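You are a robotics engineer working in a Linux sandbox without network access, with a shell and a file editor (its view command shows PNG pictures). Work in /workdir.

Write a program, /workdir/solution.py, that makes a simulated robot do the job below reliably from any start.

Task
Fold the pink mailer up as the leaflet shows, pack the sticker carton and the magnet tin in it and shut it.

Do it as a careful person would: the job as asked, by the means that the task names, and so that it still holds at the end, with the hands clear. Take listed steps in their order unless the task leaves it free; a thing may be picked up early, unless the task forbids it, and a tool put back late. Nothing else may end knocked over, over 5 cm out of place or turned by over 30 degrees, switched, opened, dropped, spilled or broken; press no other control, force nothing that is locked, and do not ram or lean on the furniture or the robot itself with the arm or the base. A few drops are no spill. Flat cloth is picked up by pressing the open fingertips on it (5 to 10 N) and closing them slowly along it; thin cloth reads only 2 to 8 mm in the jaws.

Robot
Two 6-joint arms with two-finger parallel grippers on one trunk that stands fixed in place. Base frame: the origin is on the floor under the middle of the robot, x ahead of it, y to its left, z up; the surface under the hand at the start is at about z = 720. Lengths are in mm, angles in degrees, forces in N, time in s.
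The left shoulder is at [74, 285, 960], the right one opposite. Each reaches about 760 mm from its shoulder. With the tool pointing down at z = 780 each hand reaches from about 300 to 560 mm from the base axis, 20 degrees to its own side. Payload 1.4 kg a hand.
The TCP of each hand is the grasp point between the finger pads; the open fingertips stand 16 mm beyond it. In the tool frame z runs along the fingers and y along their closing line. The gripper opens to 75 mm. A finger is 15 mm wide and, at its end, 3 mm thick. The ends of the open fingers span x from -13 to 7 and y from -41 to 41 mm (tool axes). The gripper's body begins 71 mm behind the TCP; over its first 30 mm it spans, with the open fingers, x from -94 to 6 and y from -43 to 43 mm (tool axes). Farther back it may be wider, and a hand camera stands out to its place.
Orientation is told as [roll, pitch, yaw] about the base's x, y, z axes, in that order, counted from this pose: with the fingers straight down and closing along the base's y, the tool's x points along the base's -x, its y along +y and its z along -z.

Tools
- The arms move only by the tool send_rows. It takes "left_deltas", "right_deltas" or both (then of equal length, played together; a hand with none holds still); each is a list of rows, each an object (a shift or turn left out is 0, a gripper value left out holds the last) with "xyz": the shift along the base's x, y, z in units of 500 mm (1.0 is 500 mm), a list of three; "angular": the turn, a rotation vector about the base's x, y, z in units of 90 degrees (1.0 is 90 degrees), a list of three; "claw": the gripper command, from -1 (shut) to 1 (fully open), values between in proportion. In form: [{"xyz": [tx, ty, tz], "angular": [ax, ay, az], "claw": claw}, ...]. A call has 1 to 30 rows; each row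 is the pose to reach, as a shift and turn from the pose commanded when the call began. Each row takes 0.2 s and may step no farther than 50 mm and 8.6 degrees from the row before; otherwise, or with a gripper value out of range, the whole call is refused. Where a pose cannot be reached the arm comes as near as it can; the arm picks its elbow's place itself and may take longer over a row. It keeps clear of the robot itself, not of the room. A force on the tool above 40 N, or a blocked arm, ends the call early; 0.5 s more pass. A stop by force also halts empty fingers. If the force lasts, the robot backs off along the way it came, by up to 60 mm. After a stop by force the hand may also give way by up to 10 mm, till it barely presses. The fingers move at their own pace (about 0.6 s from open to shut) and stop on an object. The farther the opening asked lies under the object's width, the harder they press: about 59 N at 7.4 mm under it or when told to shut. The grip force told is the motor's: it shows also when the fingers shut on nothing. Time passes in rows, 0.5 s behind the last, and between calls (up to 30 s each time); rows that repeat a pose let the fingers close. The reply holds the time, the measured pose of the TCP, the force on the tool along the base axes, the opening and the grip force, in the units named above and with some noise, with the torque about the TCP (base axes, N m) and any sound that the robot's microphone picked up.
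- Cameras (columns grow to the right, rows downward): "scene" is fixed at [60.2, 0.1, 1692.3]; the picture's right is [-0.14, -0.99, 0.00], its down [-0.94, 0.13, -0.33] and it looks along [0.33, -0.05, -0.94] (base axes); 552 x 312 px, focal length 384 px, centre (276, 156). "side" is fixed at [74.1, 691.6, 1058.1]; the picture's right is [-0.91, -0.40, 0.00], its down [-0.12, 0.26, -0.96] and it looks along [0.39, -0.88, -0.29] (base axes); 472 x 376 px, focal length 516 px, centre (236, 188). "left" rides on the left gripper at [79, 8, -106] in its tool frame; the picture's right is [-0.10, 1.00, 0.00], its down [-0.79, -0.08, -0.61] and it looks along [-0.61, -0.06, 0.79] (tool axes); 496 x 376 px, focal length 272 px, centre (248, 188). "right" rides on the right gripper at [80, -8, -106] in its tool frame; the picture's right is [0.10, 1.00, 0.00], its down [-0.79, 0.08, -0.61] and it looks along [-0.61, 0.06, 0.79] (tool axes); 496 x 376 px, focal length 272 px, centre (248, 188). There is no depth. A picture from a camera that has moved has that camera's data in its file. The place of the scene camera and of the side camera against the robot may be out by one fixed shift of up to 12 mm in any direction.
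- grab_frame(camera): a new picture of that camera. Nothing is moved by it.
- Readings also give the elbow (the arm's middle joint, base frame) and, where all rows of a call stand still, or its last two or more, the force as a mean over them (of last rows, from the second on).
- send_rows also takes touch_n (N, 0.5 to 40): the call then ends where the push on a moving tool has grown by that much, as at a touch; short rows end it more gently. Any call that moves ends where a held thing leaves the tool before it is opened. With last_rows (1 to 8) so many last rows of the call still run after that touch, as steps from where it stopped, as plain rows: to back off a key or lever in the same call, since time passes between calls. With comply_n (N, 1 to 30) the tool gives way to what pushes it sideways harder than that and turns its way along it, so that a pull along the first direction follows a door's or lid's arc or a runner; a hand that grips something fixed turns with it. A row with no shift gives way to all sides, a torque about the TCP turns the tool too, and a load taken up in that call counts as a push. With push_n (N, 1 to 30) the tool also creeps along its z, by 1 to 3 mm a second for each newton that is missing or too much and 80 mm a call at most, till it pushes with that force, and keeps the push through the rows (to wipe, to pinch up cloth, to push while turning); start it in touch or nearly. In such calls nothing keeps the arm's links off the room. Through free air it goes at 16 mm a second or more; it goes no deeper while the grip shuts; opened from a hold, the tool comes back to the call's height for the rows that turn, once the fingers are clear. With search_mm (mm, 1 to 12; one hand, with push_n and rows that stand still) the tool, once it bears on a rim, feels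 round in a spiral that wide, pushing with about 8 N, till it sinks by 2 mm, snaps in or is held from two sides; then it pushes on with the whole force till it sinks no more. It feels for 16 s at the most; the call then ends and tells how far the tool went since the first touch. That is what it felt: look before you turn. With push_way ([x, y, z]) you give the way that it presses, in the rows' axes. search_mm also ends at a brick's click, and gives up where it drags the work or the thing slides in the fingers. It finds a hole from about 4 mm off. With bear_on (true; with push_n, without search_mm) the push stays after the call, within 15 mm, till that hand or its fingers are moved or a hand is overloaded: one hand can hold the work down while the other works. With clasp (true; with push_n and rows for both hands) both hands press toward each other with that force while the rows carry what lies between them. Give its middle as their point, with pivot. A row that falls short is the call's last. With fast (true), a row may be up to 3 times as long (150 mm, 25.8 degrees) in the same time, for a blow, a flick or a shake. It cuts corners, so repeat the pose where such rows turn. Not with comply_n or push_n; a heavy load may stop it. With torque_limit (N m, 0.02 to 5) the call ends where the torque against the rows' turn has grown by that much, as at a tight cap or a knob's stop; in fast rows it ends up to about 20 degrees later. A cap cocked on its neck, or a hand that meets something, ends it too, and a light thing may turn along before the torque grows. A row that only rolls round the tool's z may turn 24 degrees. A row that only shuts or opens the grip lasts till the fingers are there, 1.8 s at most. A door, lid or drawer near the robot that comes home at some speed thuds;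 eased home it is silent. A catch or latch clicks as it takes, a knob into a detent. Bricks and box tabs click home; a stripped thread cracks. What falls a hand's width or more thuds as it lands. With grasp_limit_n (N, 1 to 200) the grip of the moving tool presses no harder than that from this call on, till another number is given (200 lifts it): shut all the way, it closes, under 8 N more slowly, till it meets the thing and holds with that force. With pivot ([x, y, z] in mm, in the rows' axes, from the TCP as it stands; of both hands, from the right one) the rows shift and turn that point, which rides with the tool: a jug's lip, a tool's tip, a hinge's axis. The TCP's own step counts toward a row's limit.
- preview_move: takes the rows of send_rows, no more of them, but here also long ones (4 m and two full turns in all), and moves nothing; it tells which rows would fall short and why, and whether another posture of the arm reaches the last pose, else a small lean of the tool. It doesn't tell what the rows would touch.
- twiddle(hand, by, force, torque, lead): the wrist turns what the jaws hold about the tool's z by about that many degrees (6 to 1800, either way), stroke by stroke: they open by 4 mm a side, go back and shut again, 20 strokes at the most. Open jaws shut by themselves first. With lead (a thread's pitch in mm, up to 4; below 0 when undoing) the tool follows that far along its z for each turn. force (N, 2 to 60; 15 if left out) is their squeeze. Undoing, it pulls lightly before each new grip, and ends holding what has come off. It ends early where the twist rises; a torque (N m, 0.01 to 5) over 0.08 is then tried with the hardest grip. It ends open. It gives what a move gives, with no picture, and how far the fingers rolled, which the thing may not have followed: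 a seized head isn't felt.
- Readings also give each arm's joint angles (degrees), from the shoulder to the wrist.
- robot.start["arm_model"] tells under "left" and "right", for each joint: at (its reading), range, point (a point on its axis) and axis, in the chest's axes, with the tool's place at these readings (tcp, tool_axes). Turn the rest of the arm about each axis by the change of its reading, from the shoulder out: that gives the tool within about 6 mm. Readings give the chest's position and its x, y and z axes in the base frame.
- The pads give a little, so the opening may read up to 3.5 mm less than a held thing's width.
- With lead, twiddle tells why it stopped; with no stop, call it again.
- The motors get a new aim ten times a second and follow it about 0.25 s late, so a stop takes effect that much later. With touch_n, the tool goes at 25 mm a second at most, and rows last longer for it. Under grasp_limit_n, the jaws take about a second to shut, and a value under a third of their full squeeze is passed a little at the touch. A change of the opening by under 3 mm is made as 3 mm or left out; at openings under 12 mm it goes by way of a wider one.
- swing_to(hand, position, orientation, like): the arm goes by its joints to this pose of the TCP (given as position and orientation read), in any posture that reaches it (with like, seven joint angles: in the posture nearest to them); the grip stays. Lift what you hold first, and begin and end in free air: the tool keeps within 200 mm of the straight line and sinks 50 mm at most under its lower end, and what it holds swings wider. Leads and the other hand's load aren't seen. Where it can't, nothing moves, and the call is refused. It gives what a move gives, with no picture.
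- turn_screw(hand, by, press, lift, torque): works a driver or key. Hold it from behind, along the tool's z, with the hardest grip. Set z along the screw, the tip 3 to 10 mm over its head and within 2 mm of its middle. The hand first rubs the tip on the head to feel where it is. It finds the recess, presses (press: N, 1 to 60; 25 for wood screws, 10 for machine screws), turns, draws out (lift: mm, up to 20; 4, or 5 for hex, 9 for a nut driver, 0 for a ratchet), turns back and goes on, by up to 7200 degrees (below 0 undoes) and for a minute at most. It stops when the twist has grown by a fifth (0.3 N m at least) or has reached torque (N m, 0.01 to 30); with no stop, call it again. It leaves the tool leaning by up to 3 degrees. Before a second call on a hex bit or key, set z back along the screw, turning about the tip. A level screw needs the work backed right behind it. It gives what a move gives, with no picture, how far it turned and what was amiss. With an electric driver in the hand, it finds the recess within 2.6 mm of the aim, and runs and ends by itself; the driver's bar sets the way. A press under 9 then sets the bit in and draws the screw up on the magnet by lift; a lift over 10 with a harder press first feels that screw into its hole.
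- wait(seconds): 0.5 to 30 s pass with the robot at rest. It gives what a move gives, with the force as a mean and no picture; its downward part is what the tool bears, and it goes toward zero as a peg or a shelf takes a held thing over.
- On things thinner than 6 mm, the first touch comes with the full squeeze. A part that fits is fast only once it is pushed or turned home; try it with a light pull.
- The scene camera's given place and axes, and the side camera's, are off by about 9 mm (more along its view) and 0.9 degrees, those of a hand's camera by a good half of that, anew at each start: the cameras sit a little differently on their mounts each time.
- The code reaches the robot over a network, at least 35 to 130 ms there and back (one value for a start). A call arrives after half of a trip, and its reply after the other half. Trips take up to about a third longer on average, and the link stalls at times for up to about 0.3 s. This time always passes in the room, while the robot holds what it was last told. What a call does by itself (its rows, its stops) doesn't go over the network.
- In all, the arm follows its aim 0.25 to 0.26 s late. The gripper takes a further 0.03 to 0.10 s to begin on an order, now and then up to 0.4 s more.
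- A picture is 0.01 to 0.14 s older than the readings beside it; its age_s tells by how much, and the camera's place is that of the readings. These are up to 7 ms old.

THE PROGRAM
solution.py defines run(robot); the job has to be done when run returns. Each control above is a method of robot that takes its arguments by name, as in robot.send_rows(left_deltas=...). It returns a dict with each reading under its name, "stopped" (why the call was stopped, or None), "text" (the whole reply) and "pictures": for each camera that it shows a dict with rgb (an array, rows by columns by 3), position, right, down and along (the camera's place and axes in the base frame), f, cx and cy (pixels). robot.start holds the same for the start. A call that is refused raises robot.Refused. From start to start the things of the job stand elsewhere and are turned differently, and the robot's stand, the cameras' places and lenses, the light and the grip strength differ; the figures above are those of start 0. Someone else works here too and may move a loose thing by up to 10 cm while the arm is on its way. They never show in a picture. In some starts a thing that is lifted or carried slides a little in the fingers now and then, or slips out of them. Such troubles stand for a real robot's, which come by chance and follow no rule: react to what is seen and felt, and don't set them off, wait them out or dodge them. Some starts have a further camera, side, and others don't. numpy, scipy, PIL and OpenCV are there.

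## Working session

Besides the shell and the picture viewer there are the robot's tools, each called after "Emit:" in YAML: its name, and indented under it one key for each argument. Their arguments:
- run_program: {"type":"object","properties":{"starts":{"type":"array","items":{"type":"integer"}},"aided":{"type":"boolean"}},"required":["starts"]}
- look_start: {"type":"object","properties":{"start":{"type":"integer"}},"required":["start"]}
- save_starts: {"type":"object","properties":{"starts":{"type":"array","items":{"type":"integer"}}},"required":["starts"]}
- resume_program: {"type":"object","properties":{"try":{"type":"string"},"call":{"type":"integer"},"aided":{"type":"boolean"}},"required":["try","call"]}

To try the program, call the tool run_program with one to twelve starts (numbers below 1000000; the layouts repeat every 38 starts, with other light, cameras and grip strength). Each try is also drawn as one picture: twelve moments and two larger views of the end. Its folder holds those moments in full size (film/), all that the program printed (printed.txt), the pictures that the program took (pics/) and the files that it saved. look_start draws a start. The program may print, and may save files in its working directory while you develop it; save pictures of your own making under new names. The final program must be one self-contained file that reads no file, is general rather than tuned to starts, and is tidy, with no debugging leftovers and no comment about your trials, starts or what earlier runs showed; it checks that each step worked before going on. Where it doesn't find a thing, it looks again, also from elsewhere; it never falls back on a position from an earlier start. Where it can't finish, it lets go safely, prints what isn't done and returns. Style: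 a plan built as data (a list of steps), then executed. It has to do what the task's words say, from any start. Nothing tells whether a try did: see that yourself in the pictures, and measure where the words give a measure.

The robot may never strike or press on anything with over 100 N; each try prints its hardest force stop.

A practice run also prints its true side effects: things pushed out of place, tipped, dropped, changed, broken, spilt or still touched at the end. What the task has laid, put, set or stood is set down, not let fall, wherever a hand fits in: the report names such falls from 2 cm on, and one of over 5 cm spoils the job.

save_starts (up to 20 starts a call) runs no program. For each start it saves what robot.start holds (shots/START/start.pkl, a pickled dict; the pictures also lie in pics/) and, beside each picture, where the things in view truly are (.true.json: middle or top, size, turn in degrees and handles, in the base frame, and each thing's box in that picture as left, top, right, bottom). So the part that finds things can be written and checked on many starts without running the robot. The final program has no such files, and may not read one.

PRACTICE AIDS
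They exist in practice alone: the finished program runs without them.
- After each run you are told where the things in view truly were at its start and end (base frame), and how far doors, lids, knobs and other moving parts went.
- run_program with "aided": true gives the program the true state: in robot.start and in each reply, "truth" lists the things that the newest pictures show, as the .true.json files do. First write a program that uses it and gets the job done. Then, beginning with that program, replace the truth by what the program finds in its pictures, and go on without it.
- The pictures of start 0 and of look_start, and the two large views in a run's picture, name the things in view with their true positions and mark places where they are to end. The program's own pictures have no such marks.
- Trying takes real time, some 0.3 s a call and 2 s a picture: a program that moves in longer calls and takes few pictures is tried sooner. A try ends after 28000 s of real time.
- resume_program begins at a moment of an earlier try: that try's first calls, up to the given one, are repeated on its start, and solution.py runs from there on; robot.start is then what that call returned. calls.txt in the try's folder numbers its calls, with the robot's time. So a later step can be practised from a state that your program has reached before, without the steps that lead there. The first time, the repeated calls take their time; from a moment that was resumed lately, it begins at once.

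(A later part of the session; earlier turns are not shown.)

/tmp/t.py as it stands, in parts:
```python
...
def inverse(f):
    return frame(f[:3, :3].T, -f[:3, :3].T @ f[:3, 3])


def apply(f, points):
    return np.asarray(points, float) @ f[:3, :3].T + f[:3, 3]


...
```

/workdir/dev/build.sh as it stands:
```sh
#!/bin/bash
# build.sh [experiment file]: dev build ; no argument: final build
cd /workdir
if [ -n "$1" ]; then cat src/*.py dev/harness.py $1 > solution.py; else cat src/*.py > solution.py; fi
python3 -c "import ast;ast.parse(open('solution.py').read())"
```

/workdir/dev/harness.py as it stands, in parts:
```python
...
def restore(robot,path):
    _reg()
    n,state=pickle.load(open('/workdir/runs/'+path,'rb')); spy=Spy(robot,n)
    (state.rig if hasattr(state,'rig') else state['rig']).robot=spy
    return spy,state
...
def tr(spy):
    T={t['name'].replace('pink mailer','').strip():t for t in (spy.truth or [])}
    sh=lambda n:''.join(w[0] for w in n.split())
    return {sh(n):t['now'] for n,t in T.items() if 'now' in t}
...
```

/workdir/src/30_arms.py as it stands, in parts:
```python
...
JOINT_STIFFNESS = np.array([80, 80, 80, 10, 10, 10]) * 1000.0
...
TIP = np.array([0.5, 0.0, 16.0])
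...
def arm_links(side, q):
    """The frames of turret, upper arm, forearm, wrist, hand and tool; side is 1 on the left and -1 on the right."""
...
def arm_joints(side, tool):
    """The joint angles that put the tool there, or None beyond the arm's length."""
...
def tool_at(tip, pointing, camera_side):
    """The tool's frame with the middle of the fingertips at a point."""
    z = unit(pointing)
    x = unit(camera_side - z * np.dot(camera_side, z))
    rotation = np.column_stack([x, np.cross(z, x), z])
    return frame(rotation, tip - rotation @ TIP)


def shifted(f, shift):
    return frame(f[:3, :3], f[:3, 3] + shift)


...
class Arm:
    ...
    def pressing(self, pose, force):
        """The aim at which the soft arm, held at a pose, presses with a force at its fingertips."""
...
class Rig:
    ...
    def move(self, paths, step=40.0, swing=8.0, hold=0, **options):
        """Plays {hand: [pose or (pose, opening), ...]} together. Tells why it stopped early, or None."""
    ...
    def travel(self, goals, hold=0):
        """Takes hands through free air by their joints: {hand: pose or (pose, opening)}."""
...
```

Emit:
run_program:
  starts: [29,32,14]
  aided: true

```text
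start 29: the program ran to its end; ended at 112 s after 52 calls; force stops 0; side effects: none; picture: runs/021_start29/film.png
truly, at the start (base frame, mm): pink mailer middle [437.0, -25.0, 721.0], turned -75.0 degrees; sticker carton middle [501.0, 291.0, 728.0], turned -112.0 degrees; pink mailer inside top [440.0, -24.0, 723.0], turned -75.0 degrees; magnet tin middle [549.0, -296.0, 728.0], turned -90.0 degrees; pink mailer left inner wall middle [389.0, 157.0, 721.0], turned to 0.0 degrees (shut 90.0, open 0.0); pink mailer right front ear middle [383.0, -157.0, 721.0], turned to -0.0 degrees (shut 90.0, open 0.0); pink mailer right inner wall middle [484.0, -207.0, 721.0], turned to 0.0 degrees (shut 90.0, open 0.0); pink mailer left wall top middle [398.0, 126.0, 721.0], turned to 0.0 degrees (shut 90.0, open 0.0); pink mailer right wall top middle [476.0, -176.0, 721.0], turned to 0.0 degrees (shut 90.0, open 0.0)
truly, at the end (base frame, mm): pink mailer middle [436.0, -25.0, 722.0], turned -76.0 degrees; sticker carton middle [501.0, 291.0, 728.0], turned -112.0 degrees; pink mailer inside top [440.0, -24.0, 723.0], turned -76.0 degrees; magnet tin middle [549.0, -296.0, 728.0], turned -90.0 degrees; pink mailer right front ear middle [383.0, -158.0, 722.0], turned to 0.0 degrees (shut 90.0, open 0.0); pink mailer front wall middle [353.0, -47.0, 722.0], turned to -0.0 degrees (shut 90.0, open 0.0); pink mailer left front ear middle [325.0, 65.0, 722.0], turned to 0.0 degrees (shut 90.0, open 0.0); pink mailer right outer wall middle [467.0, -144.0, 722.0], turned to 0.0 degrees (shut 90.0, open 0.0); pink mailer right wall top middle [475.0, -176.0, 722.0], turned to -0.0 degrees (shut 90.0, open 0.0); pink mailer left outer wall middle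 [405.0, 94.0, 722.0], turned to 0.0 degrees (shut 90.0, open 0.0); pink mailer right inner wall middle [483.0, -207.0, 722.0], turned to -0.0 degrees (shut 90.0, open 0.0); pink mailer left wall top middle [397.0, 126.0, 722.0], turned to -0.0 degrees (shut 90.0, open 0.0); pink mailer left inner wall middle [389.0, 157.0, 722.0], turned to -0.0 degrees (shut 90.0, open 0.0); pink mailer right back ear middle [547.0, -115.0, 722.0], turned to 0.0 degrees (shut 90.0, open 0.0); pink mailer back wall middle [519.0, -4.0, 722.0], turned to -0.0 degrees (shut 90.0, open 0.0); pink mailer left back ear middle [489.0, 107.0, 722.0], turned to 0.0 degrees (shut 90.0, open 0.0)
truly, parts that move: pink mailer left inner wall turns from 90 (shut) to 0 (open) degrees: 0 at the start, 0 to 0 on the way, -0 at the end; pink mailer right front ear turns from 90 (shut) to 0 (open) degrees: -0 at the start, -0 to -0 on the way, 0 at the end; pink mailer right inner wall turns from 90 (shut) to 0 (open) degrees: 0 at the start, 0 to 0 on the way, -0 at the end; pink mailer left wall top turns from 90 (shut) to 0 (open) degrees: 0 at the start, 0 to 0 on the way, -0 at the end; pink mailer right wall top turns from 90 (shut) to 0 (open) degrees: 0 at the start, 0 to 0 on the way, -0 at the end; pink mailer right outer wall turns from 90 (shut) to 0 (open) degrees: -0 at the start, -0 to -0 on the way, 0 at the end; pink mailer left outer wall turns from 90 (shut) to 0 (open) degrees: -0 at the start, -0 to -0 on the way, 0 at the end; pink mailer left front ear turns from 90 (shut) to 0 (open) degrees: -0 at the start, -0 to -0 on the way, 0 at the end
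calibrated 10 0.51 [(array([-0.4,  0.2, -0.3,  4.9, -3.2,  2.5]), array([  80.7,    4. , -108.7]), array([20.2,  6.5, -6.7])), (array([-0.3,  0.3, -0.1,  1.2,  0.1,  1.3]), array([ 77.3,  -8.7, -99.5]), array([ 3. , -1. , -1.2]))]
[435.6 -27.3 720. ] -75.8006476357422
== checkpoint 24 cal t=34.5
[27]  right tip [ 72.6 -81.1  -1.1] aim [ 89.1 -95.8 -31.1] F [-0.4  0.1 14.7] w 0.0
down (-153.9,-3.2) F(-0.7,4.1) -0.0|
push (-107.8,12.2) F(-1.3,1.2) -0.0|
lift (-112.7,37.4) F(0.2,-1.4) -0.0|
off (-151.4,11.0) F(0.9,1.2) -0.0|
over (-55.5,10.7) F(-1.4,2.8) -0.0|
rel (-100.0,35.5) F(2.9,-3.4) -0.0|
over (-55.5,9.8) F(-0.6,1.1) -0.0|
rel 20s (-98.0,36.3) F(1.1,-0.9) -0.0|
pressed (-65.1,-2.9) F(-0.3,9.3) 0.0|
rel (-100.2,34.1) F(1.6,-3.1) 0.0|
back (-105.2,36.7) F(2.2,-0.8) 0.0| rel (-76.0,41.0) F(-4.6,-0.8) 0.0|
back (-117.0,30.8) F(2.8,-0.3) 0.0| rel (-75.3,40.6) F(-1.8,0.4) 0.0|
back (-126.4,20.0) F(-1.0,0.8) 0.0| rel (-75.7,41.3) F(-4.6,1.4) 0.0|
back (-130.4,8.9) F(-0.1,1.1) 0.0| rel (-75.1,40.6) F(-1.0,0.2) 0.0|

start 32: the program ran to its end; ended at 95 s after 52 calls; force stops 0; side effects: none; picture: runs/021_start32/film.png
truly, at the start (base frame, mm): pink mailer middle [367.0, -36.0, 721.0], turned -74.0 degrees; sticker carton middle [418.0, 322.0, 728.0], turned 175.0 degrees; pink mailer inside top [371.0, -35.0, 723.0], turned -74.0 degrees; magnet tin middle [410.0, -317.0, 728.0], turned 84.0 degrees; pink mailer right front ear middle [318.0, -170.0, 721.0], turned to -0.0 degrees (shut 90.0, open 0.0); pink mailer left inner wall middle [316.0, 144.0, 721.0], turned to 0.0 degrees (shut 90.0, open 0.0); pink mailer right outer wall middle [401.0, -155.0, 721.0], turned to -0.0 degrees (shut 90.0, open 0.0); pink mailer left wall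 top middle [325.0, 113.0, 721.0], turned to 0.0 degrees (shut 90.0, open 0.0); pink mailer right wall top middle [410.0, -186.0, 721.0], turned to 0.0 degrees (shut 90.0, open 0.0); pink mailer left outer wall middle [334.0, 82.0, 721.0], turned to -0.0 degrees (shut 90.0, open 0.0); pink mailer left back ear middle [417.0, 97.0, 721.0], turned to 0.0 degrees (shut 90.0, open 0.0); pink mailer right inner wall middle [419.0, -217.0, 721.0], turned to 0.0 degrees (shut 90.0, open 0.0); pink mailer front wall middle [285.0, -60.0, 721.0], turned to 0.0 degrees (shut 90.0, open 0.0); pink mailer right back ear middle [481.0, -124.0, 721.0], turned to 0.0 degrees (shut 90.0, open 0.0); pink mailer left front ear middle [254.0, 51.0, 721.0], turned to -0.0 degrees (shut 90.0, open 0.0); pink mailer left lid wing middle [504.0, 110.0, 721.0], turned to 0.0 degrees (shut 90.0, open 0.0)
truly, at the end (base frame, mm): pink mailer middle [367.0, -37.0, 722.0], turned -74.0 degrees; sticker carton middle [418.0, 322.0, 728.0], turned 175.0 degrees; pink mailer inside top [371.0, -36.0, 723.0], turned -74.0 degrees; magnet tin middle [410.0, -317.0, 728.0], turned 84.0 degrees; pink mailer right front ear middle [318.0, -170.0, 722.0], turned to 0.0 degrees (shut 90.0, open 0.0); pink mailer front wall middle [285.0, -60.0, 722.0], turned to -0.0 degrees (shut 90.0, open 0.0); pink mailer left front ear middle [254.0, 50.0, 722.0], turned to 0.0 degrees (shut 90.0, open 0.0); pink mailer right outer wall middle [401.0, -155.0, 722.0], turned to 0.0 degrees (shut 90.0, open 0.0); pink mailer right wall top middle [410.0, -187.0, 722.0], turned to -0.0 degrees (shut 90.0, open 0.0); pink mailer left outer wall middle [333.0, 82.0, 722.0], turned to 0.0 degrees (shut 90.0, open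 0.0); pink mailer left wall top middle [324.0, 113.0, 722.0], turned to 0.0 degrees (shut 90.0, open 0.0); pink mailer right inner wall middle [419.0, -218.0, 722.0], turned to -0.0 degrees (shut 90.0, open 0.0); pink mailer left inner wall middle [315.0, 144.0, 722.0], turned to 0.0 degrees (shut 90.0, open 0.0); pink mailer right back ear middle [480.0, -124.0, 722.0], turned to 0.0 degrees (shut 90.0, open 0.0); pink mailer back wall middle [450.0, -13.0, 722.0], turned to -0.0 degrees (shut 90.0, open 0.0); pink mailer left back ear middle [417.0, 97.0, 722.0], turned to 0.0 degrees (shut 90.0, open 0.0)
truly, parts that move: pink mailer right front ear turns from 90 (shut) to 0 (open) degrees: -0 at the start, -0 to -0 on the way, 0 at the end; pink mailer left inner wall turns from 90 (shut) to 0 (open) degrees: 0 at the start, 0 to 0 on the way, 0 at the end; pink mailer right outer wall turns from 90 (shut) to 0 (open) degrees: -0 at the start, -0 to -0 on the way, 0 at the end; pink mailer left wall top turns from 90 (shut) to 0 (open) degrees: 0 at the start, 0 to 0 on the way, 0 at the end; pink mailer right wall top turns from 90 (shut) to 0 (open) degrees: 0 at the start, 0 to 0 on the way, -0 at the end; pink mailer left outer wall turns from 90 (shut) to 0 (open) degrees: -0 at the start, -0 to -0 on the way, 0 at the end; pink mailer left back ear turns from 90 (shut) to 0 (open) degrees: 0 at the start, 0 to 0 on the way, 0 at the end; pink mailer right inner wall turns from 90 (shut) to 0 (open) degrees: 0 at the start, 0 to 0 on the way, -0 at the end
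and out of reach, approached as far as the arm can: row 2 (row 2: the arm would meet the robot's body; short by 18.0 mm and 2.0 degrees)"]
   [31] ["left hand out of reach, approached as far as the arm can: row 1 (row 1: the arm would meet the robot's body; short by 5.0 mm and 0.0 degrees)"]
down (-147.9,27.6) F(-1.5,0.4) -0.0|
   [32] ["left hand out of reach, approached as far as the arm can: row 1 (row 1: the arm would meet the robot's body; short by 5.0 mm and 1.0 degrees)"]
push (-147.9,27.7) F(-0.8,-0.4) -0.0|
   [33] ["left hand out of reach, approached as far as the arm can: row 1 (row 1: the arm would meet the robot's body; short by 4.0 mm and 1.0 degrees)"]
lift (-147.9,27.7) F(-1.1,0.8) -0.0|
   [34] ["left hand out of reach, approached as far as the arm can: row 4 (row 4: the arm would meet the robot's body; short by 8.0 mm and 1.0 degrees)"]
off (-148.4,37.7) F(-0.3,0.5) -0.0|
   [35] ["left hand out of reach, approached as far as the arm can: row 1 (row 1: the arm would meet the robot's body; short by 10.0 mm and 1.0 degrees)"]
   [36] ["left hand out of reach, approached as far as the arm can: row 1 (row 1: the arm would meet the robot's body; short by 10.0 mm and 4.0 degrees)"]
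over (-142.5,39.8) F(-0.2,0.2) -0.0|
   [37] ["left hand out of reach, approached as far as the arm can: row 1 (row 1: the arm would meet the robot's body; short by 10.0 mm and 2.0 degrees)"]
rel (-142.1,39.3) F(-1.0,0.6) -0.0|
   [38] ["left hand out of reach, approached as far as the arm can: row 1 (row 1: the arm would meet the robot's body; short by 10.0 mm and 4.0 degrees)"]
over (-142.1,39.3) F(-1.4,-0.1) -0.0|
   [40] ["left hand out of reach, approached as far as the arm can: row 1 (row 1: the arm would meet the robot's body; short by 12.0 mm and 2.0 degrees)"]
rel 20s (-141.7,39.6) F(-1.6,-0.5) -0.0|
   [41] ["left hand out of reach, approached as far as the arm can: row 1 (row 1: the arm would meet the robot's body; short by 8.0 mm and 3.0 degrees)"]
pressed (-141.7,39.5) F(-0.0,0.1) -0.0|
   [42] ["left hand out of reach, approached as far as the arm can: row 1 (row 1: the arm would meet the robot's body; short by 12.0 mm and 2.0 degrees)"]
rel (-141.7,39.5) F(-1.1,0.7) -0.0|
back (-104.8,38.1) F(3.5,-0.9) -0.0| rel (-75.2,39.2) F(-2.3,1.1) -0.0|
back (-117.1,30.6) F(1.4,-0.9) -0.0| rel (-74.7,40.6) F(-1.7,2.7) -0.0|
back (-124.1,22.7) F(1.7,0.7) -0.0| rel (-76.1,40.7) F(-3.9,1.9) -0.0|
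back (-129.5,9.6) F(0.7,1.5) -0.0| rel (-76.8,39.6) F(-4.3,0.5) -0.0|

start 14: the program ran to its end; ended at 115 s after 52 calls; force stops 0; side effects: none; picture: runs/021_start14/film.png
truly, at the start (base frame, mm): pink mailer middle [455.0, -87.0, 721.0], turned -104.0 degrees; sticker carton middle [520.0, 342.0, 728.0], turned -38.0 degrees; pink mailer inside top [459.0, -88.0, 723.0], turned -104.0 degrees; magnet tin middle [567.0, -306.0, 728.0], turned 75.0 degrees; pink mailer left front ear middle [400.0, 45.0, 721.0], turned to -0.0 degrees (shut 90.0, open 0.0); pink mailer left inner wall middle [499.0, 96.0, 721.0], turned to 0.0 degrees (shut 90.0, open 0.0); pink mailer left wall top middle [492.0, 65.0, 721.0], turned to 0.0 degrees (shut 90.0, open 0.0); pink mailer left outer wall middle [484.0, 33.0, 721.0], turned to -0.0 degrees (shut 90.0, open 0.0); pink mailer front wall middle [372.0, -66.0, 721.0], turned to 0.0 degrees (shut 90.0, open 0.0); pink mailer left back ear middle [564.0, 5.0, 721.0], turned to 0.0 degrees (shut 90.0, open 0.0); pink mailer back wall middle [539.0, -107.0, 721.0], turned to -0.0 degrees (shut 90.0, open 0.0); pink mailer left lid wing middle [646.0, -26.0, 721.0], turned to 0.0 degrees (shut 90.0, open 0.0); pink mailer right front ear middle [346.0, -178.0, 721.0], turned to -0.0 degrees (shut 90.0, open 0.0); pink mailer right inner wall middle [411.0, -269.0, 721.0], turned to 0.0 degrees (shut 90.0, open 0.0); pink mailer right outer wall middle [426.0, -206.0, 721.0], turned to -0.0 degrees (shut 90.0, open 0.0); pink mailer right wall top middle [418.0, -238.0, 721.0], turned to 0.0 degrees (shut 90.0, open 0.0)
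truly, at the end (base frame, mm): pink mailer middle [454.0, -87.0, 722.0], turned -104.0 degrees; sticker carton middle [520.0, 342.0, 728.0], turned -38.0 degrees; pink mailer inside top [458.0, -88.0, 723.0], turned -104.0 degrees; magnet tin middle [567.0, -306.0, 728.0], turned 75.0 degrees; pink mailer right front ear middle [344.0, -179.0, 722.0], turned to 0.0 degrees (shut 90.0, open 0.0); pink mailer front wall middle [370.0, -67.0, 722.0], turned to 0.0 degrees (shut 90.0, open 0.0); pink mailer left front ear middle [398.0, 44.0, 723.0], turned to 3.1 degrees (shut 90.0, open 0.0); pink mailer right outer wall middle [425.0, -207.0, 722.0], turned to 0.0 degrees (shut 90.0, open 0.0); pink mailer right wall top middle [417.0, -239.0, 722.0], turned to -0.0 degrees (shut 90.0, open 0.0); pink mailer left outer wall middle [482.0, 32.0, 722.0], turned to 0.0 degrees (shut 90.0, open 0.0); pink mailer left wall top middle [490.0, 64.0, 722.0], turned to -0.0 degrees (shut 90.0, open 0.0); pink mailer right inner wall middle [410.0, -270.0, 722.0], turned to -0.0 degrees (shut 90.0, open 0.0); pink mailer left inner wall middle [498.0, 96.0, 722.0], turned to -0.0 degrees (shut 90.0, open 0.0); pink mailer right back ear middle [509.0, -219.0, 722.0], turned to 0.0 degrees (shut 90.0, open 0.0); pink mailer back wall middle [537.0, -108.0, 721.0], turned to -0.0 degrees (shut 90.0, open 0.0); pink mailer left back ear middle [563.0, 4.0, 722.0], turned to 0.0 degrees (shut 90.0, open 0.0)
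truly, parts that move: pink mailer left front ear turns from 90 (shut) to 0 (open) degrees: -0 at the start, -0 to 3.1 on the way, 3.1 at the end; pink mailer left inner wall turns from 90 (shut) to 0 (open) degrees: 0 at the start, 0 to 0 on the way, -0 at the end; pink mailer left wall top turns from 90 (shut) to 0 (open) degrees: 0 at the start, 0 to 0 on the way, -0 at the end; pink mailer left outer wall turns from 90 (shut) to 0 (open) degrees: -0 at the start, -0 to -0 on the way, 0 at the end; pink mailer front wall turns from 90 (shut) to 0 (open) degrees: 0 at the start, 0 to 0 on the way, 0 at the end; pink mailer left back ear turns from 90 (shut) to 0 (open) degrees: 0 at the start, 0 to 0 on the way, 0 at the end; pink mailer back wall turns from 90 (shut) to 0 (open) degrees: -0 at the start, -0 to -0 on the way, -0 at the end; pink mailer left lid wing turns from 90 (shut) to 0 (open) degrees: 0 at the start, 0 to 0 on the way, 0 at the end
calibrated 10 0.58 [(array([-0.3,  0.4, -0.1,  3.2, -0.6, -1.1]), array([  84.5,   11.8, -110.8]), array([13. , -2.4, -4.6])), (array([-0.2,  0. , -0.1, -1.1, -0.2, -1.6]), array([  81.2,   -9. , -107. ]), array([-6. , -2.1, -1.1]))]
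[454.2 -89.6 720. ] -103.85772569981933
== checkpoint 24 cal t=36.5
[27]  right tip [ 72.  -79.9   0.4] aim [102.2 -97.9 -28. ] F [-1.1 -0.1 14.8] w 0.0
down (-151.3,-3.4) F(-0.4,3.0) -0.0|
push (-137.2,-2.5) F(-5.8,2.3) -0.0|
lift (-110.9,32.9) F(0.8,-1.3) 3.1|
off (-151.8,12.5) F(-0.0,1.1) 3.1|
over (-54.2,11.6) F(-0.9,1.6) 3.1|
rel (-99.2,32.9) F(-0.0,0.4) 3.1|
over (-54.2,11.0) F(-0.4,1.5) 3.1|
rel 20s (-99.2,33.5) F(0.4,-0.1) 3.1|
pressed (-60.1,-2.7) F(-2.8,9.6) 3.1|
rel (-99.4,33.4) F(-0.6,-0.7) 3.1|
back (-103.4,36.0) F(0.6,-0.7) 3.1| rel (-74.7,40.5) F(1.8,0.5) 3.1|
back (-116.4,29.2) F(0.7,-0.6) 3.1| rel (-75.4,40.7) F(-1.2,0.4) 3.1|
back (-126.3,20.3) F(0.7,0.2) 3.1| rel (-75.2,41.7) F(-2.8,0.5) 3.1|
back (-130.1,11.4) F(0.2,1.2) 3.1| rel (-74.8,40.2) F(-1.1,0.6) 3.1|
```

```bash
cd /workdir && cat > dev/e10.py <<'EOF'
def run(robot):
    spy,S=restore(robot,'021_start14/ck_0024.pkl'); rig,box=S['rig'],S['box']
    B=lambda tip,z,x: box@tool_at(np.array(tip,float),z,np.array(x,float))
    r=rig.arms['right']; a=rig.arms['left']; I=inverse(box); R=box[:3,:3]
    H=B((70,-82,2),(-.3,0,-1),(0,-1,0))
    rig.travel({'right':(shifted(H,(0,0,60)),0)});rig.move({'right':[shifted(H,(0,0,10))]}); rig.move({'right':[shifted(H,(0,0,-4)),r.pressing(H,(0,0,-20))]},step=6)
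    w=30
    def L(x,z,th,w=w,f=(0,0)):
        T=B((x,-82,z),(np.tan(np.radians(th)),0,-1),(0,-1,0)); y=T[:3,1]*np.sign(T[:3,1]@box[:3,0])
        return a.pressing(shifted(T,y*w/2),R@(f[0],0,f[1])),w
    def s(tag=''):
        p=apply(I@a.pose,TIP*1+[0,0,0]); y=(I@a.pose)[:3,1]; y=y*np.sign(y[0]); p=p-y*a.width/2; e=tr(spy).get('lfe'); z=(I@a.pose)[:3,2]
        print(tag,p,'F',I[:3,:3]@a.force,'lean',np.degrees(np.arctan2(z[:2],-z[2])),'ear',e,'edge',np.array([-89.9-52.3*np.cos(np.radians(e)),52.3*np.sin(np.radians(e))]))
    rig.travel({'left':L(-150,60,25)}); spy.grab_frame(camera='left')
    def A(b,r,th,w=w,f=0):
        c,s_=np.cos(np.radians(b)),np.sin(np.radians(b)); return L(-89.9-r*c,r*s_,th,w,(f*c,-f*s_))
    rig.move({'left':[L(-148,8,20)]}); rig.move({'left':[L(-148,0,20,f=(0,-3))]},step=5); s('down')
    rig.move({'left':[L(-142,0,20,f=(7,-3))]},step=5); s('push')
    for b in (0,3,6,9,12,15,18,21,25,30,40):
        rig.move({'left':[A(b,52,20,f=6)]},step=5); s(b)
EOF
dev/build.sh dev/e10.py
```

```text
(no output)
```

Emit:
resume_program:
  try: "021_start14"
  call: 24
  aided: true

```text
start 14: the program ran to its end; ended at 60 s after 19 calls; force stops 0; side effects: order box front is still touched; picture: runs/022_start14/film.png
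truly, at the start (base frame, mm): pink mailer middle [455.0, -87.0, 721.0], turned -104.0 degrees; sticker carton middle [520.0, 342.0, 728.0], turned -38.0 degrees; pink mailer inside top [459.0, -88.0, 723.0], turned -104.0 degrees; magnet tin middle [567.0, -306.0, 728.0], turned 75.0 degrees; pink mailer left front ear middle [400.0, 45.0, 721.0], turned to -0.0 degrees (shut 90.0, open 0.0); pink mailer left inner wall middle [499.0, 96.0, 721.0], turned to 0.0 degrees (shut 90.0, open 0.0); pink mailer left wall top middle [492.0, 65.0, 721.0], turned to 0.0 degrees (shut 90.0, open 0.0); pink mailer left outer wall middle [484.0, 33.0, 721.0], turned to -0.0 degrees (shut 90.0, open 0.0); pink mailer front wall middle [372.0, -66.0, 721.0], turned to 0.0 degrees (shut 90.0, open 0.0); pink mailer left back ear middle [564.0, 5.0, 721.0], turned to 0.0 degrees (shut 90.0, open 0.0); pink mailer back wall middle [539.0, -107.0, 721.0], turned to -0.0 degrees (shut 90.0, open 0.0); pink mailer left lid wing middle [646.0, -26.0, 721.0], turned to 0.0 degrees (shut 90.0, open 0.0); pink mailer right front ear middle [346.0, -178.0, 721.0], turned to -0.0 degrees (shut 90.0, open 0.0); pink mailer right inner wall middle [411.0, -269.0, 721.0], turned to 0.0 degrees (shut 90.0, open 0.0); pink mailer right outer wall middle [426.0, -206.0, 721.0], turned to -0.0 degrees (shut 90.0, open 0.0); pink mailer right wall top middle [418.0, -238.0, 721.0], turned to 0.0 degrees (shut 90.0, open 0.0)
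truly, at the end (base frame, mm): pink mailer middle [455.0, -87.0, 722.0], turned -104.0 degrees; sticker carton middle [520.0, 342.0, 728.0], turned -38.0 degrees; pink mailer inside top [459.0, -88.0, 723.0], turned -104.0 degrees; magnet tin middle [567.0, -306.0, 728.0], turned 75.0 degrees; pink mailer right front ear middle [346.0, -178.0, 721.0], turned to 0.0 degrees (shut 90.0, open 0.0); pink mailer left front ear middle [400.0, 45.0, 722.0], turned to -0.0 degrees (shut 90.0, open 0.0); pink mailer front wall middle [372.0, -66.0, 722.0], turned to -0.0 degrees (shut 90.0, open 0.0); pink mailer right outer wall middle [426.0, -206.0, 722.0], turned to 0.0 degrees (shut 90.0, open 0.0); pink mailer left outer wall middle [484.0, 33.0, 722.0], turned to -0.0 degrees (shut 90.0, open 0.0); pink mailer left wall top middle [492.0, 65.0, 722.0], turned to -0.0 degrees (shut 90.0, open 0.0); pink mailer right wall top middle [418.0, -238.0, 722.0], turned to -0.0 degrees (shut 90.0, open 0.0); pink mailer left inner wall middle [500.0, 96.0, 722.0], turned to -0.0 degrees (shut 90.0, open 0.0); pink mailer right inner wall middle [410.0, -269.0, 722.0], turned to -0.0 degrees (shut 90.0, open 0.0); pink mailer right back ear middle [510.0, -218.0, 722.0], turned to 0.0 degrees (shut 90.0, open 0.0); pink mailer left back ear middle [564.0, 5.0, 722.0], turned to -0.0 degrees (shut 90.0, open 0.0); pink mailer back wall middle [539.0, -107.0, 722.0], turned to -0.0 degrees (shut 90.0, open 0.0)
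truly, parts that move: pink mailer left front ear turns from 90 (shut) to 0 (open) degrees: -0 at the start, -0 to 9.2 on the way, -0 at the end; pink mailer left inner wall turns from 90 (shut) to 0 (open) degrees: 0 at the start, 0 to 0 on the way, -0 at the end; pink mailer left wall top turns from 90 (shut) to 0 (open) degrees: 0 at the start, 0 to 0 on the way, -0 at the end; pink mailer left outer wall turns from 90 (shut) to 0 (open) degrees: -0 at the start, -0 to -0 on the way, -0 at the end; pink mailer front wall turns from 90 (shut) to 0 (open) degrees: 0 at the start, 0 to 0 on the way, -0 at the end; pink mailer left back ear turns from 90 (shut) to 0 (open) degrees: 0 at the start, 0 to 0 on the way, -0 at the end; pink mailer back wall turns from 90 (shut) to 0 (open) degrees: -0 at the start, -0 to -0 on the way, -0 at the end; pink mailer left lid wing turns from 90 (shut) to 0 (open) degrees: 0 at the start, 0 to 0 on the way, 0 at the end
down [-150.9  -84.4   -2.9] F [0.3 2.4 1.6] lean [19.2 -0. ] ear -0.0 edge [-142.2   -0. ]
push [-136.9  -86.3   -2.2] F [-6.9  0.   1.4] lean [21.1 -0.8] ear -0.0 edge [-142.2   -0. ]
0 [-137.5  -85.6    0.1] F [-3.9 -1.  -0.4] lean [21.  -0.9] ear 1.8 edge [-142.2    1.6]
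3 [-137.4  -85.7   -0. ] F [-4.3 -0.8 -0.4] lean [21.  -0.9] ear 1.8 edge [-142.2    1.6]
6 [-137.7  -85.6    0.4] F [-5.4 -0.1 -1.8] lean [21.  -0.9] ear 2.1 edge [-142.2    1.9]
9 [-137.1  -85.5    3. ] F [-3.7  2.7 -1.1] lean [20.8 -0.8] ear 4.7 edge [-142.     4.3]
12 [-137.1  -85.9    4.8] F [-4.1  1.7 -0. ] lean [20.8 -0.8] ear 6.9 edge [-141.8    6.3]
15 [-136.9  -85.8    6.7] F [-4.4  0.3  0.2] lean [20.9 -0.8] ear 8.9 edge [-141.6    8.1]
18 [-136.7  -85.9    7.2] F [-5.3 -0.8 -1. ] lean [20.6 -0.8] ear 9.2 edge [-141.5    8.4]
21 [-118.9  -88.2   13.9] F [-0.3 -2.4  0.1] lean [22.3 -1.2] ear -0.0 edge [-142.2   -0. ]
25 [-114.6  -85.8   19. ] F [-0.4 -4.   0. ] lean [23.6 -0.6] ear -0.0 edge [-142.2   -0. ]
30 [-114.5  -85.8   21.6] F [-1.8 -5.   0.7] lean [23.4 -0.8] ear -0.0 edge [-142.2   -0. ]
40 [-112.5  -86.1   24.2] F [ 0.5  0.1 -0. ] lean [22.9 -0.7] ear -0.0 edge [-142.2   -0. ]
```

```bash
cd /workdir && cat > dev/e10.py <<'EOF'
def spring(a):
    qc=arm_joints(a.side,a.command); q=arm_joints(a.side,a.reading)
    tip=apply(arm_links(a.side,q)[-1],TIP)
    J=np.array([apply(arm_links(a.side,q+.01*s)[-1],TIP)-tip for s in np.eye(6)])/np.radians(.01)
    tau=np.radians(qc-q)*JOINT_STIFFNESS; W=1/np.array([4,5,4,1,.7,.5])
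    return np.linalg.lstsq(J*W[:,None],tau*W,rcond=None)[0]
def run(robot):
    spy,S=restore(robot,'021_start14/ck_0024.pkl'); rig,box=S['rig'],S['box']
    B=lambda tip,z,x: box@tool_at(np.array(tip,float),z,np.array(x,float))
    r=rig.arms['right']; a=rig.arms['left']; I=inverse(box); R=box[:3,:3]
    H=B((70,-82,0),(-.3,0,-1),(0,-1,0))
    rig.travel({'right':(shifted(H,(0,0,60)),0)});rig.move({'right':[shifted(H,(0,0,12))]}); rig.move({'right':[shifted(H,(0,0,-4)),r.pressing(H,(0,0,-25))]},step=6)
    w=30
    def L(x,z,th,w=w,f=(0,0)):
        T=B((x,-82,z),(np.tan(np.radians(th)),0,-1),(0,-1,0)); y=T[:3,1]*np.sign(T[:3,1]@box[:3,0])
        return a.pressing(shifted(T,y*w/2),R@(f[0],0,f[1])),w
    def s(tag=''):
        p=apply(I@a.pose,TIP*1+[0,0,0]); y=(I@a.pose)[:3,1]; y=y*np.sign(y[0]); p=p-y*a.width/2; e=tr(spy).get('lfe')
        F=I[:3,:3]@spring(a); c,n=np.cos(np.radians(e)),np.sin(np.radians(e))
        print(tag,p[[0,2]],'ear',e,'rad %.1f tan %.1f y %.1f'%(F[0]*c-F[2]*n,F[0]*n+F[2]*c,F[1]),'r %.0f'%np.hypot(p[0]+86,p[2]+1))
    rig.travel({'left':L(-150,60,25)}); spy.grab_frame(camera='left')
    def A(b,r,th,w=w,f=0):
        c,s_=np.cos(np.radians(b)),np.sin(np.radians(b)); return L(-89.9-r*c,r*s_,th,w,(f*c,-f*s_))
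    rig.move({'left':[L(-148,8,20)]}); rig.move({'left':[L(-148,-4,20),L(-120,-4,20)]},step=5); s('down')
    rig.move({'left':[L(-138,-2,20,f=(12,-3))],'right':[r.pressing(H,R@(-8,0,-25))]},step=6); s('push')
    for b in (0,6,12,16,20,24,28,32,36,42,50,60):
        rig.move({'left':[A(b,48,20,f=12 if b<45 else 8)]},step=6); s(b)
    rig.move({'left':[L(-150,50,25),L(-152,10,30,0)],'right':[r.pressing(H,(0,0,-25))]},step=15); s('off')
    rig.move({'left':[L(-150,3,30,0),L(-128,3,30,0)]},step=10)
    rig.move({'left':[A(c,38,42,0) for c in (15,30,45,60)]+[A(60,16,42,0)]},step=10); s('in')
    for b in (80,100,120,140,160,180,200,180,160,140,120,100,80): rig.move({'left':[A(b,16,42,0)]},step=6); s(b)
    rig.move({'left':[L(-120,30,30,0),L(-110,80,20,0),L(-60,80,-10,0),L(-60,18,-10,0)]})
    for x,z in ((-80,18),(-95,16),(-105,10),(-112,0),(-115,-12)):
        rig.move({'left':[L(x,z,-10,0)]},step=8); s('back')
    rig.move({'left':[L(-100,10,-10,0),L(-70,20,-10,0),L(-60,70,-10,0)]},step=10); s('free')
    P=L(-40,0,0,0)[0]
    rig.move({'left':[shifted(P,(0,0,12))]}); rig.move({'left':[shifted(P,(0,0,-4)),a.pressing(P,(0,0,-8))]},step=6)
    for k in (4,8,12,16):
        rig.move({'left':[shifted(a.pressing(P,R@(-k,0,-8)),(0,0,0))]},step=8); print('slide finger',apply(I,a.tip),I[:3,:3]@spring(a))
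    rig.move({'left':[shifted(P,(0,0,90))]})
    for k in (4,8,12,16,20):
        rig.move({'right':[r.pressing(H,R@(0,k,-20))]},step=8); print('drag',apply(I,r.tip),I[:3,:3]@spring(r))
EOF
dev/build.sh dev/e10.py
```

```text
(no output)
```

Emit:
resume_program:
  try: "021_start14"
  call: 24
  aided: true

```text
start 14: the program ran to its end; ended at 109 s after 55 calls; force stops 0; side effects: none; picture: runs/023_start14/film.png
truly, at the start (base frame, mm): pink mailer middle [455.0, -87.0, 721.0], turned -104.0 degrees; sticker carton middle [520.0, 342.0, 728.0], turned -38.0 degrees; pink mailer inside top [459.0, -88.0, 723.0], turned -104.0 degrees; magnet tin middle [567.0, -306.0, 728.0], turned 75.0 degrees; pink mailer left front ear middle [400.0, 45.0, 721.0], turned to -0.0 degrees (shut 90.0, open 0.0); pink mailer left inner wall middle [499.0, 96.0, 721.0], turned to 0.0 degrees (shut 90.0, open 0.0); pink mailer left wall top middle [492.0, 65.0, 721.0], turned to 0.0 degrees (shut 90.0, open 0.0); pink mailer left outer wall middle [484.0, 33.0, 721.0], turned to -0.0 degrees (shut 90.0, open 0.0); pink mailer front wall middle [372.0, -66.0, 721.0], turned to 0.0 degrees (shut 90.0, open 0.0); pink mailer left back ear middle [564.0, 5.0, 721.0], turned to 0.0 degrees (shut 90.0, open 0.0); pink mailer back wall middle [539.0, -107.0, 721.0], turned to -0.0 degrees (shut 90.0, open 0.0); pink mailer left lid wing middle [646.0, -26.0, 721.0], turned to 0.0 degrees (shut 90.0, open 0.0); pink mailer right front ear middle [346.0, -178.0, 721.0], turned to -0.0 degrees (shut 90.0, open 0.0); pink mailer right inner wall middle [411.0, -269.0, 721.0], turned to 0.0 degrees (shut 90.0, open 0.0); pink mailer right outer wall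 middle [426.0, -206.0, 721.0], turned to -0.0 degrees (shut 90.0, open 0.0); pink mailer right wall top middle [418.0, -238.0, 721.0], turned to 0.0 degrees (shut 90.0, open 0.0)
truly, at the end (base frame, mm): pink mailer middle [505.0, -89.0, 722.0], turned -98.0 degrees; sticker carton middle [520.0, 342.0, 728.0], turned -38.0 degrees; pink mailer inside top [509.0, -90.0, 723.0], turned -98.0 degrees; magnet tin middle [567.0, -306.0, 728.0], turned 75.0 degrees; pink mailer right outer wall middle [488.0, -211.0, 722.0], turned to 0.1 degrees (shut 90.0, open 0.0); pink mailer right wall top middle [483.0, -244.0, 722.0], turned to 0.0 degrees (shut 90.0, open 0.0); pink mailer right back ear middle [573.0, -215.0, 722.0], turned to 0.0 degrees (shut 90.0, open 0.0); pink mailer right front ear middle [405.0, -191.0, 722.0], turned to 0.1 degrees (shut 90.0, open 0.0); pink mailer right inner wall middle [479.0, -276.0, 722.0], turned to 0.0 degrees (shut 90.0, open 0.0); pink mailer front wall middle [420.0, -77.0, 722.0], turned to 0.0 degrees (shut 90.0, open 0.0); pink mailer back wall middle [590.0, -101.0, 722.0], turned to -0.0 degrees (shut 90.0, open 0.0); pink mailer left front ear middle [437.0, 36.0, 724.0], turned to 5.6 degrees (shut 90.0, open 0.0); pink mailer right lid wing middle [660.0, -216.0, 722.0], turned to 0.0 degrees (shut 90.0, open 0.0); pink mailer left outer wall middle [522.0, 33.0, 722.0], turned to 0.0 degrees (shut 90.0, open 0.0); pink mailer lid middle [673.0, -113.0, 722.0], turned to 0.0 degrees (shut 90.0, open 0.0); pink mailer left wall top middle [526.0, 65.0, 722.0], turned to -0.0 degrees (shut 90.0, open 0.0)
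truly, parts that move: pink mailer left front ear turns from 90 (shut) to 0 (open) degrees: -0 at the start, -0 to 25.1 on the way, 5.6 at the end; pink mailer left inner wall turns from 90 (shut) to 0 (open) degrees: 0 at the start, 0 to 0 on the way, -0 at the end; pink mailer left wall top turns from 90 (shut) to 0 (open) degrees: 0 at the start, 0 to 0 on the way, -0 at the end; pink mailer left outer wall turns from 90 (shut) to 0 (open) degrees: -0 at the start, -0 to -0 on the way, 0 at the end; pink mailer front wall turns from 90 (shut) to 0 (open) degrees: 0 at the start, 0 to 0 on the way, 0 at the end; pink mailer left back ear turns from 90 (shut) to 0 (open) degrees: 0 at the start, 0 to 0 on the way, 0 at the end; pink mailer back wall turns from 90 (shut) to 0 (open) degrees: -0 at the start, -0 to -0 on the way, -0 at the end; pink mailer left lid wing turns from 90 (shut) to 0 (open) degrees: 0 at the start, 0 to 0 on the way, 0 at the end
down [-137.6   -2.8] ear -0.0 rad 3.6 tan -1.6 y 0.1 r 52
push [-134.7   -2.4] ear 0.1 rad 11.4 tan -1.5 y -0.2 r 49
0 [-134.5   -0.5] ear 0.6 rad 11.1 tan 1.2 y -0.3 r 49
6 [-134.7   -0.7] ear 0.7 rad 10.3 tan 2.0 y -0.5 r 49
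12 [-134.9    1.9] ear 4.1 rad 9.8 tan 2.1 y -0.5 r 49
16 [-135.1    2.8] ear 4.8 rad 9.6 tan 1.9 y -0.5 r 49
20 [-134.7    4.8] ear 6.6 rad 9.2 tan 2.1 y -0.7 r 49
24 [-134.9    5.2] ear 7.3 rad 8.7 tan 2.4 y -0.8 r 49
28 [-134.7    5.6] ear 8.2 rad 8.2 tan 2.5 y -0.8 r 49
32 [-134.6    7.6] ear 10.1 rad 7.9 tan 2.7 y -1.0 r 49
36 [-134.6    8.4] ear 11.4 rad 7.8 tan 2.4 y -0.9 r 50
42 [-134.5    8.7] ear 11.5 rad 6.9 tan 2.6 y -1.1 r 49
50 [-133.8   16.7] ear 21.1 rad 4.2 tan 3.3 y -1.0 r 51
60 [-132.3   20.4] ear 25.1 rad 4.5 tan 2.3 y -0.8 r 51
off [-151.1   11.8] ear 6.7 rad 0.2 tan -0.1 y 0.0 r 66
in [-98.3  16.4] ear 5.4 rad 0.3 tan -0.4 y -0.0 r 21
80 [-94.4  17.4] ear 5.4 rad 0.8 tan -0.6 y 0.2 r 20
100 [-87.8  17.5] ear 5.4 rad 0.5 tan -0.5 y 0.3 r 19
120 [-82.5  16.3] ear 5.4 rad 0.7 tan -0.7 y 0.2 r 18
140 [-78.3  12.4] ear 5.4 rad 0.6 tan -0.6 y 0.3 r 15
160 [-75.7   8.1] ear 5.4 rad 0.8 tan -0.8 y 0.3 r 14
180 [-73.9   2.5] ear 5.4 rad 0.4 tan -0.6 y 0.3 r 13
200 [-74.5  -0.2] ear 5.4 rad 1.0 tan -1.1 y 0.4 r 12
180 [-73.9   1. ] ear 5.4 rad 0.2 tan -0.4 y 0.1 r 12
160 [-74.8   1.9] ear 5.4 rad -0.9 tan 0.6 y 0.0 r 12
140 [-76.6   8.8] ear 5.4 rad -0.9 tan 0.5 y -0.1 r 14
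120 [-81.1  10.8] ear 5.4 rad -1.1 tan 0.8 y -0.1 r 13
100 [-85.7  12.9] ear 5.4 rad -1.3 tan 1.0 y -0.2 r 14
80 [-92.1  12.4] ear 5.4 rad -1.2 tan 1.0 y -0.2 r 15
back [-79.   15.9] ear 5.4 rad -0.4 tan 0.7 y 0.3 r 18
back [-94.1  13.1] ear 5.4 rad -0.3 tan 0.8 y 0.4 r 16
back [-104.5    6.7] ear 5.4 rad -0.3 tan 1.0 y 0.3 r 20
back [-107.7    1.1] ear -0.0 rad -0.6 tan -0.9 y 0.4 r 22
back [-107.8    0.1] ear -0.0 rad -0.9 tan -5.2 y 0.9 r 22
free [-60.   65.7] ear 5.4 rad -0.3 tan 1.3 y 0.1 r 72
slide finger [-41.  -81.7  -0.3] [-3.6  0.2 -7.4]
slide finger [-48.6 -82.9  -0.5] [-6.7  0.2 -7.7]
slide finger [-82.4 -85.3  -0.3] [-6.1 -0.7 -8.5]
slide finger [-115.3  -90.1    0.3] [-5.6 -1.6 -8.6]
drag [ 72.5 -78.6   0.1] [ -0.5   3.3 -20.6]
drag [ 72.5 -77.1   0.2] [ -0.5   7.2 -20.7]
drag [ 72.  -56.3   0.5] [ -1.3   9.8 -20. ]
drag [79.3 38.6  4.8] [-0.9  1.9 -5. ]
drag [77.5 68.4 14.8] [-0.1  0.9 -1.2]
```

```bash
cd /workdir && head -22 runs/023_start14/printed.txt | cut -c1-200
```

```text
down [-137.6   -2.8] ear -0.0 rad 3.6 tan -1.6 y 0.1 r 52
push [-134.7   -2.4] ear 0.1 rad 11.4 tan -1.5 y -0.2 r 49
0 [-134.5   -0.5] ear 0.6 rad 11.1 tan 1.2 y -0.3 r 49
6 [-134.7   -0.7] ear 0.7 rad 10.3 tan 2.0 y -0.5 r 49
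12 [-134.9    1.9] ear 4.1 rad 9.8 tan 2.1 y -0.5 r 49
16 [-135.1    2.8] ear 4.8 rad 9.6 tan 1.9 y -0.5 r 49
20 [-134.7    4.8] ear 6.6 rad 9.2 tan 2.1 y -0.7 r 49
24 [-134.9    5.2] ear 7.3 rad 8.7 tan 2.4 y -0.8 r 49
28 [-134.7    5.6] ear 8.2 rad 8.2 tan 2.5 y -0.8 r 49
32 [-134.6    7.6] ear 10.1 rad 7.9 tan 2.7 y -1.0 r 49
36 [-134.6    8.4] ear 11.4 rad 7.8 tan 2.4 y -0.9 r 50
42 [-134.5    8.7] ear 11.5 rad 6.9 tan 2.6 y -1.1 r 49
50 [-133.8   16.7] ear 21.1 rad 4.2 tan 3.3 y -1.0 r 51
60 [-132.3   20.4] ear 25.1 rad 4.5 tan 2.3 y -0.8 r 51
off [-151.1   11.8] ear 6.7 rad 0.2 tan -0.1 y 0.0 r 66
in [-98.3  16.4] ear 5.4 rad 0.3 tan -0.4 y -0.0 r 21
80 [-94.4  17.4] ear 5.4 rad 0.8 tan -0.6 y 0.2 r 20
100 [-87.8  17.5] ear 5.4 rad 0.5 tan -0.5 y 0.3 r 19
120 [-82.5  16.3] ear 5.4 rad 0.7 tan -0.7 y 0.2 r 18
140 [-78.3  12.4] ear 5.4 rad 0.6 tan -0.6 y 0.3 r 15
160 [-75.7   8.1] ear 5.4 rad 0.8 tan -0.8 y 0.3 r 14
180 [-73.9   2.5] ear 5.4 rad 0.4 tan -0.6 y 0.3 r 13
```

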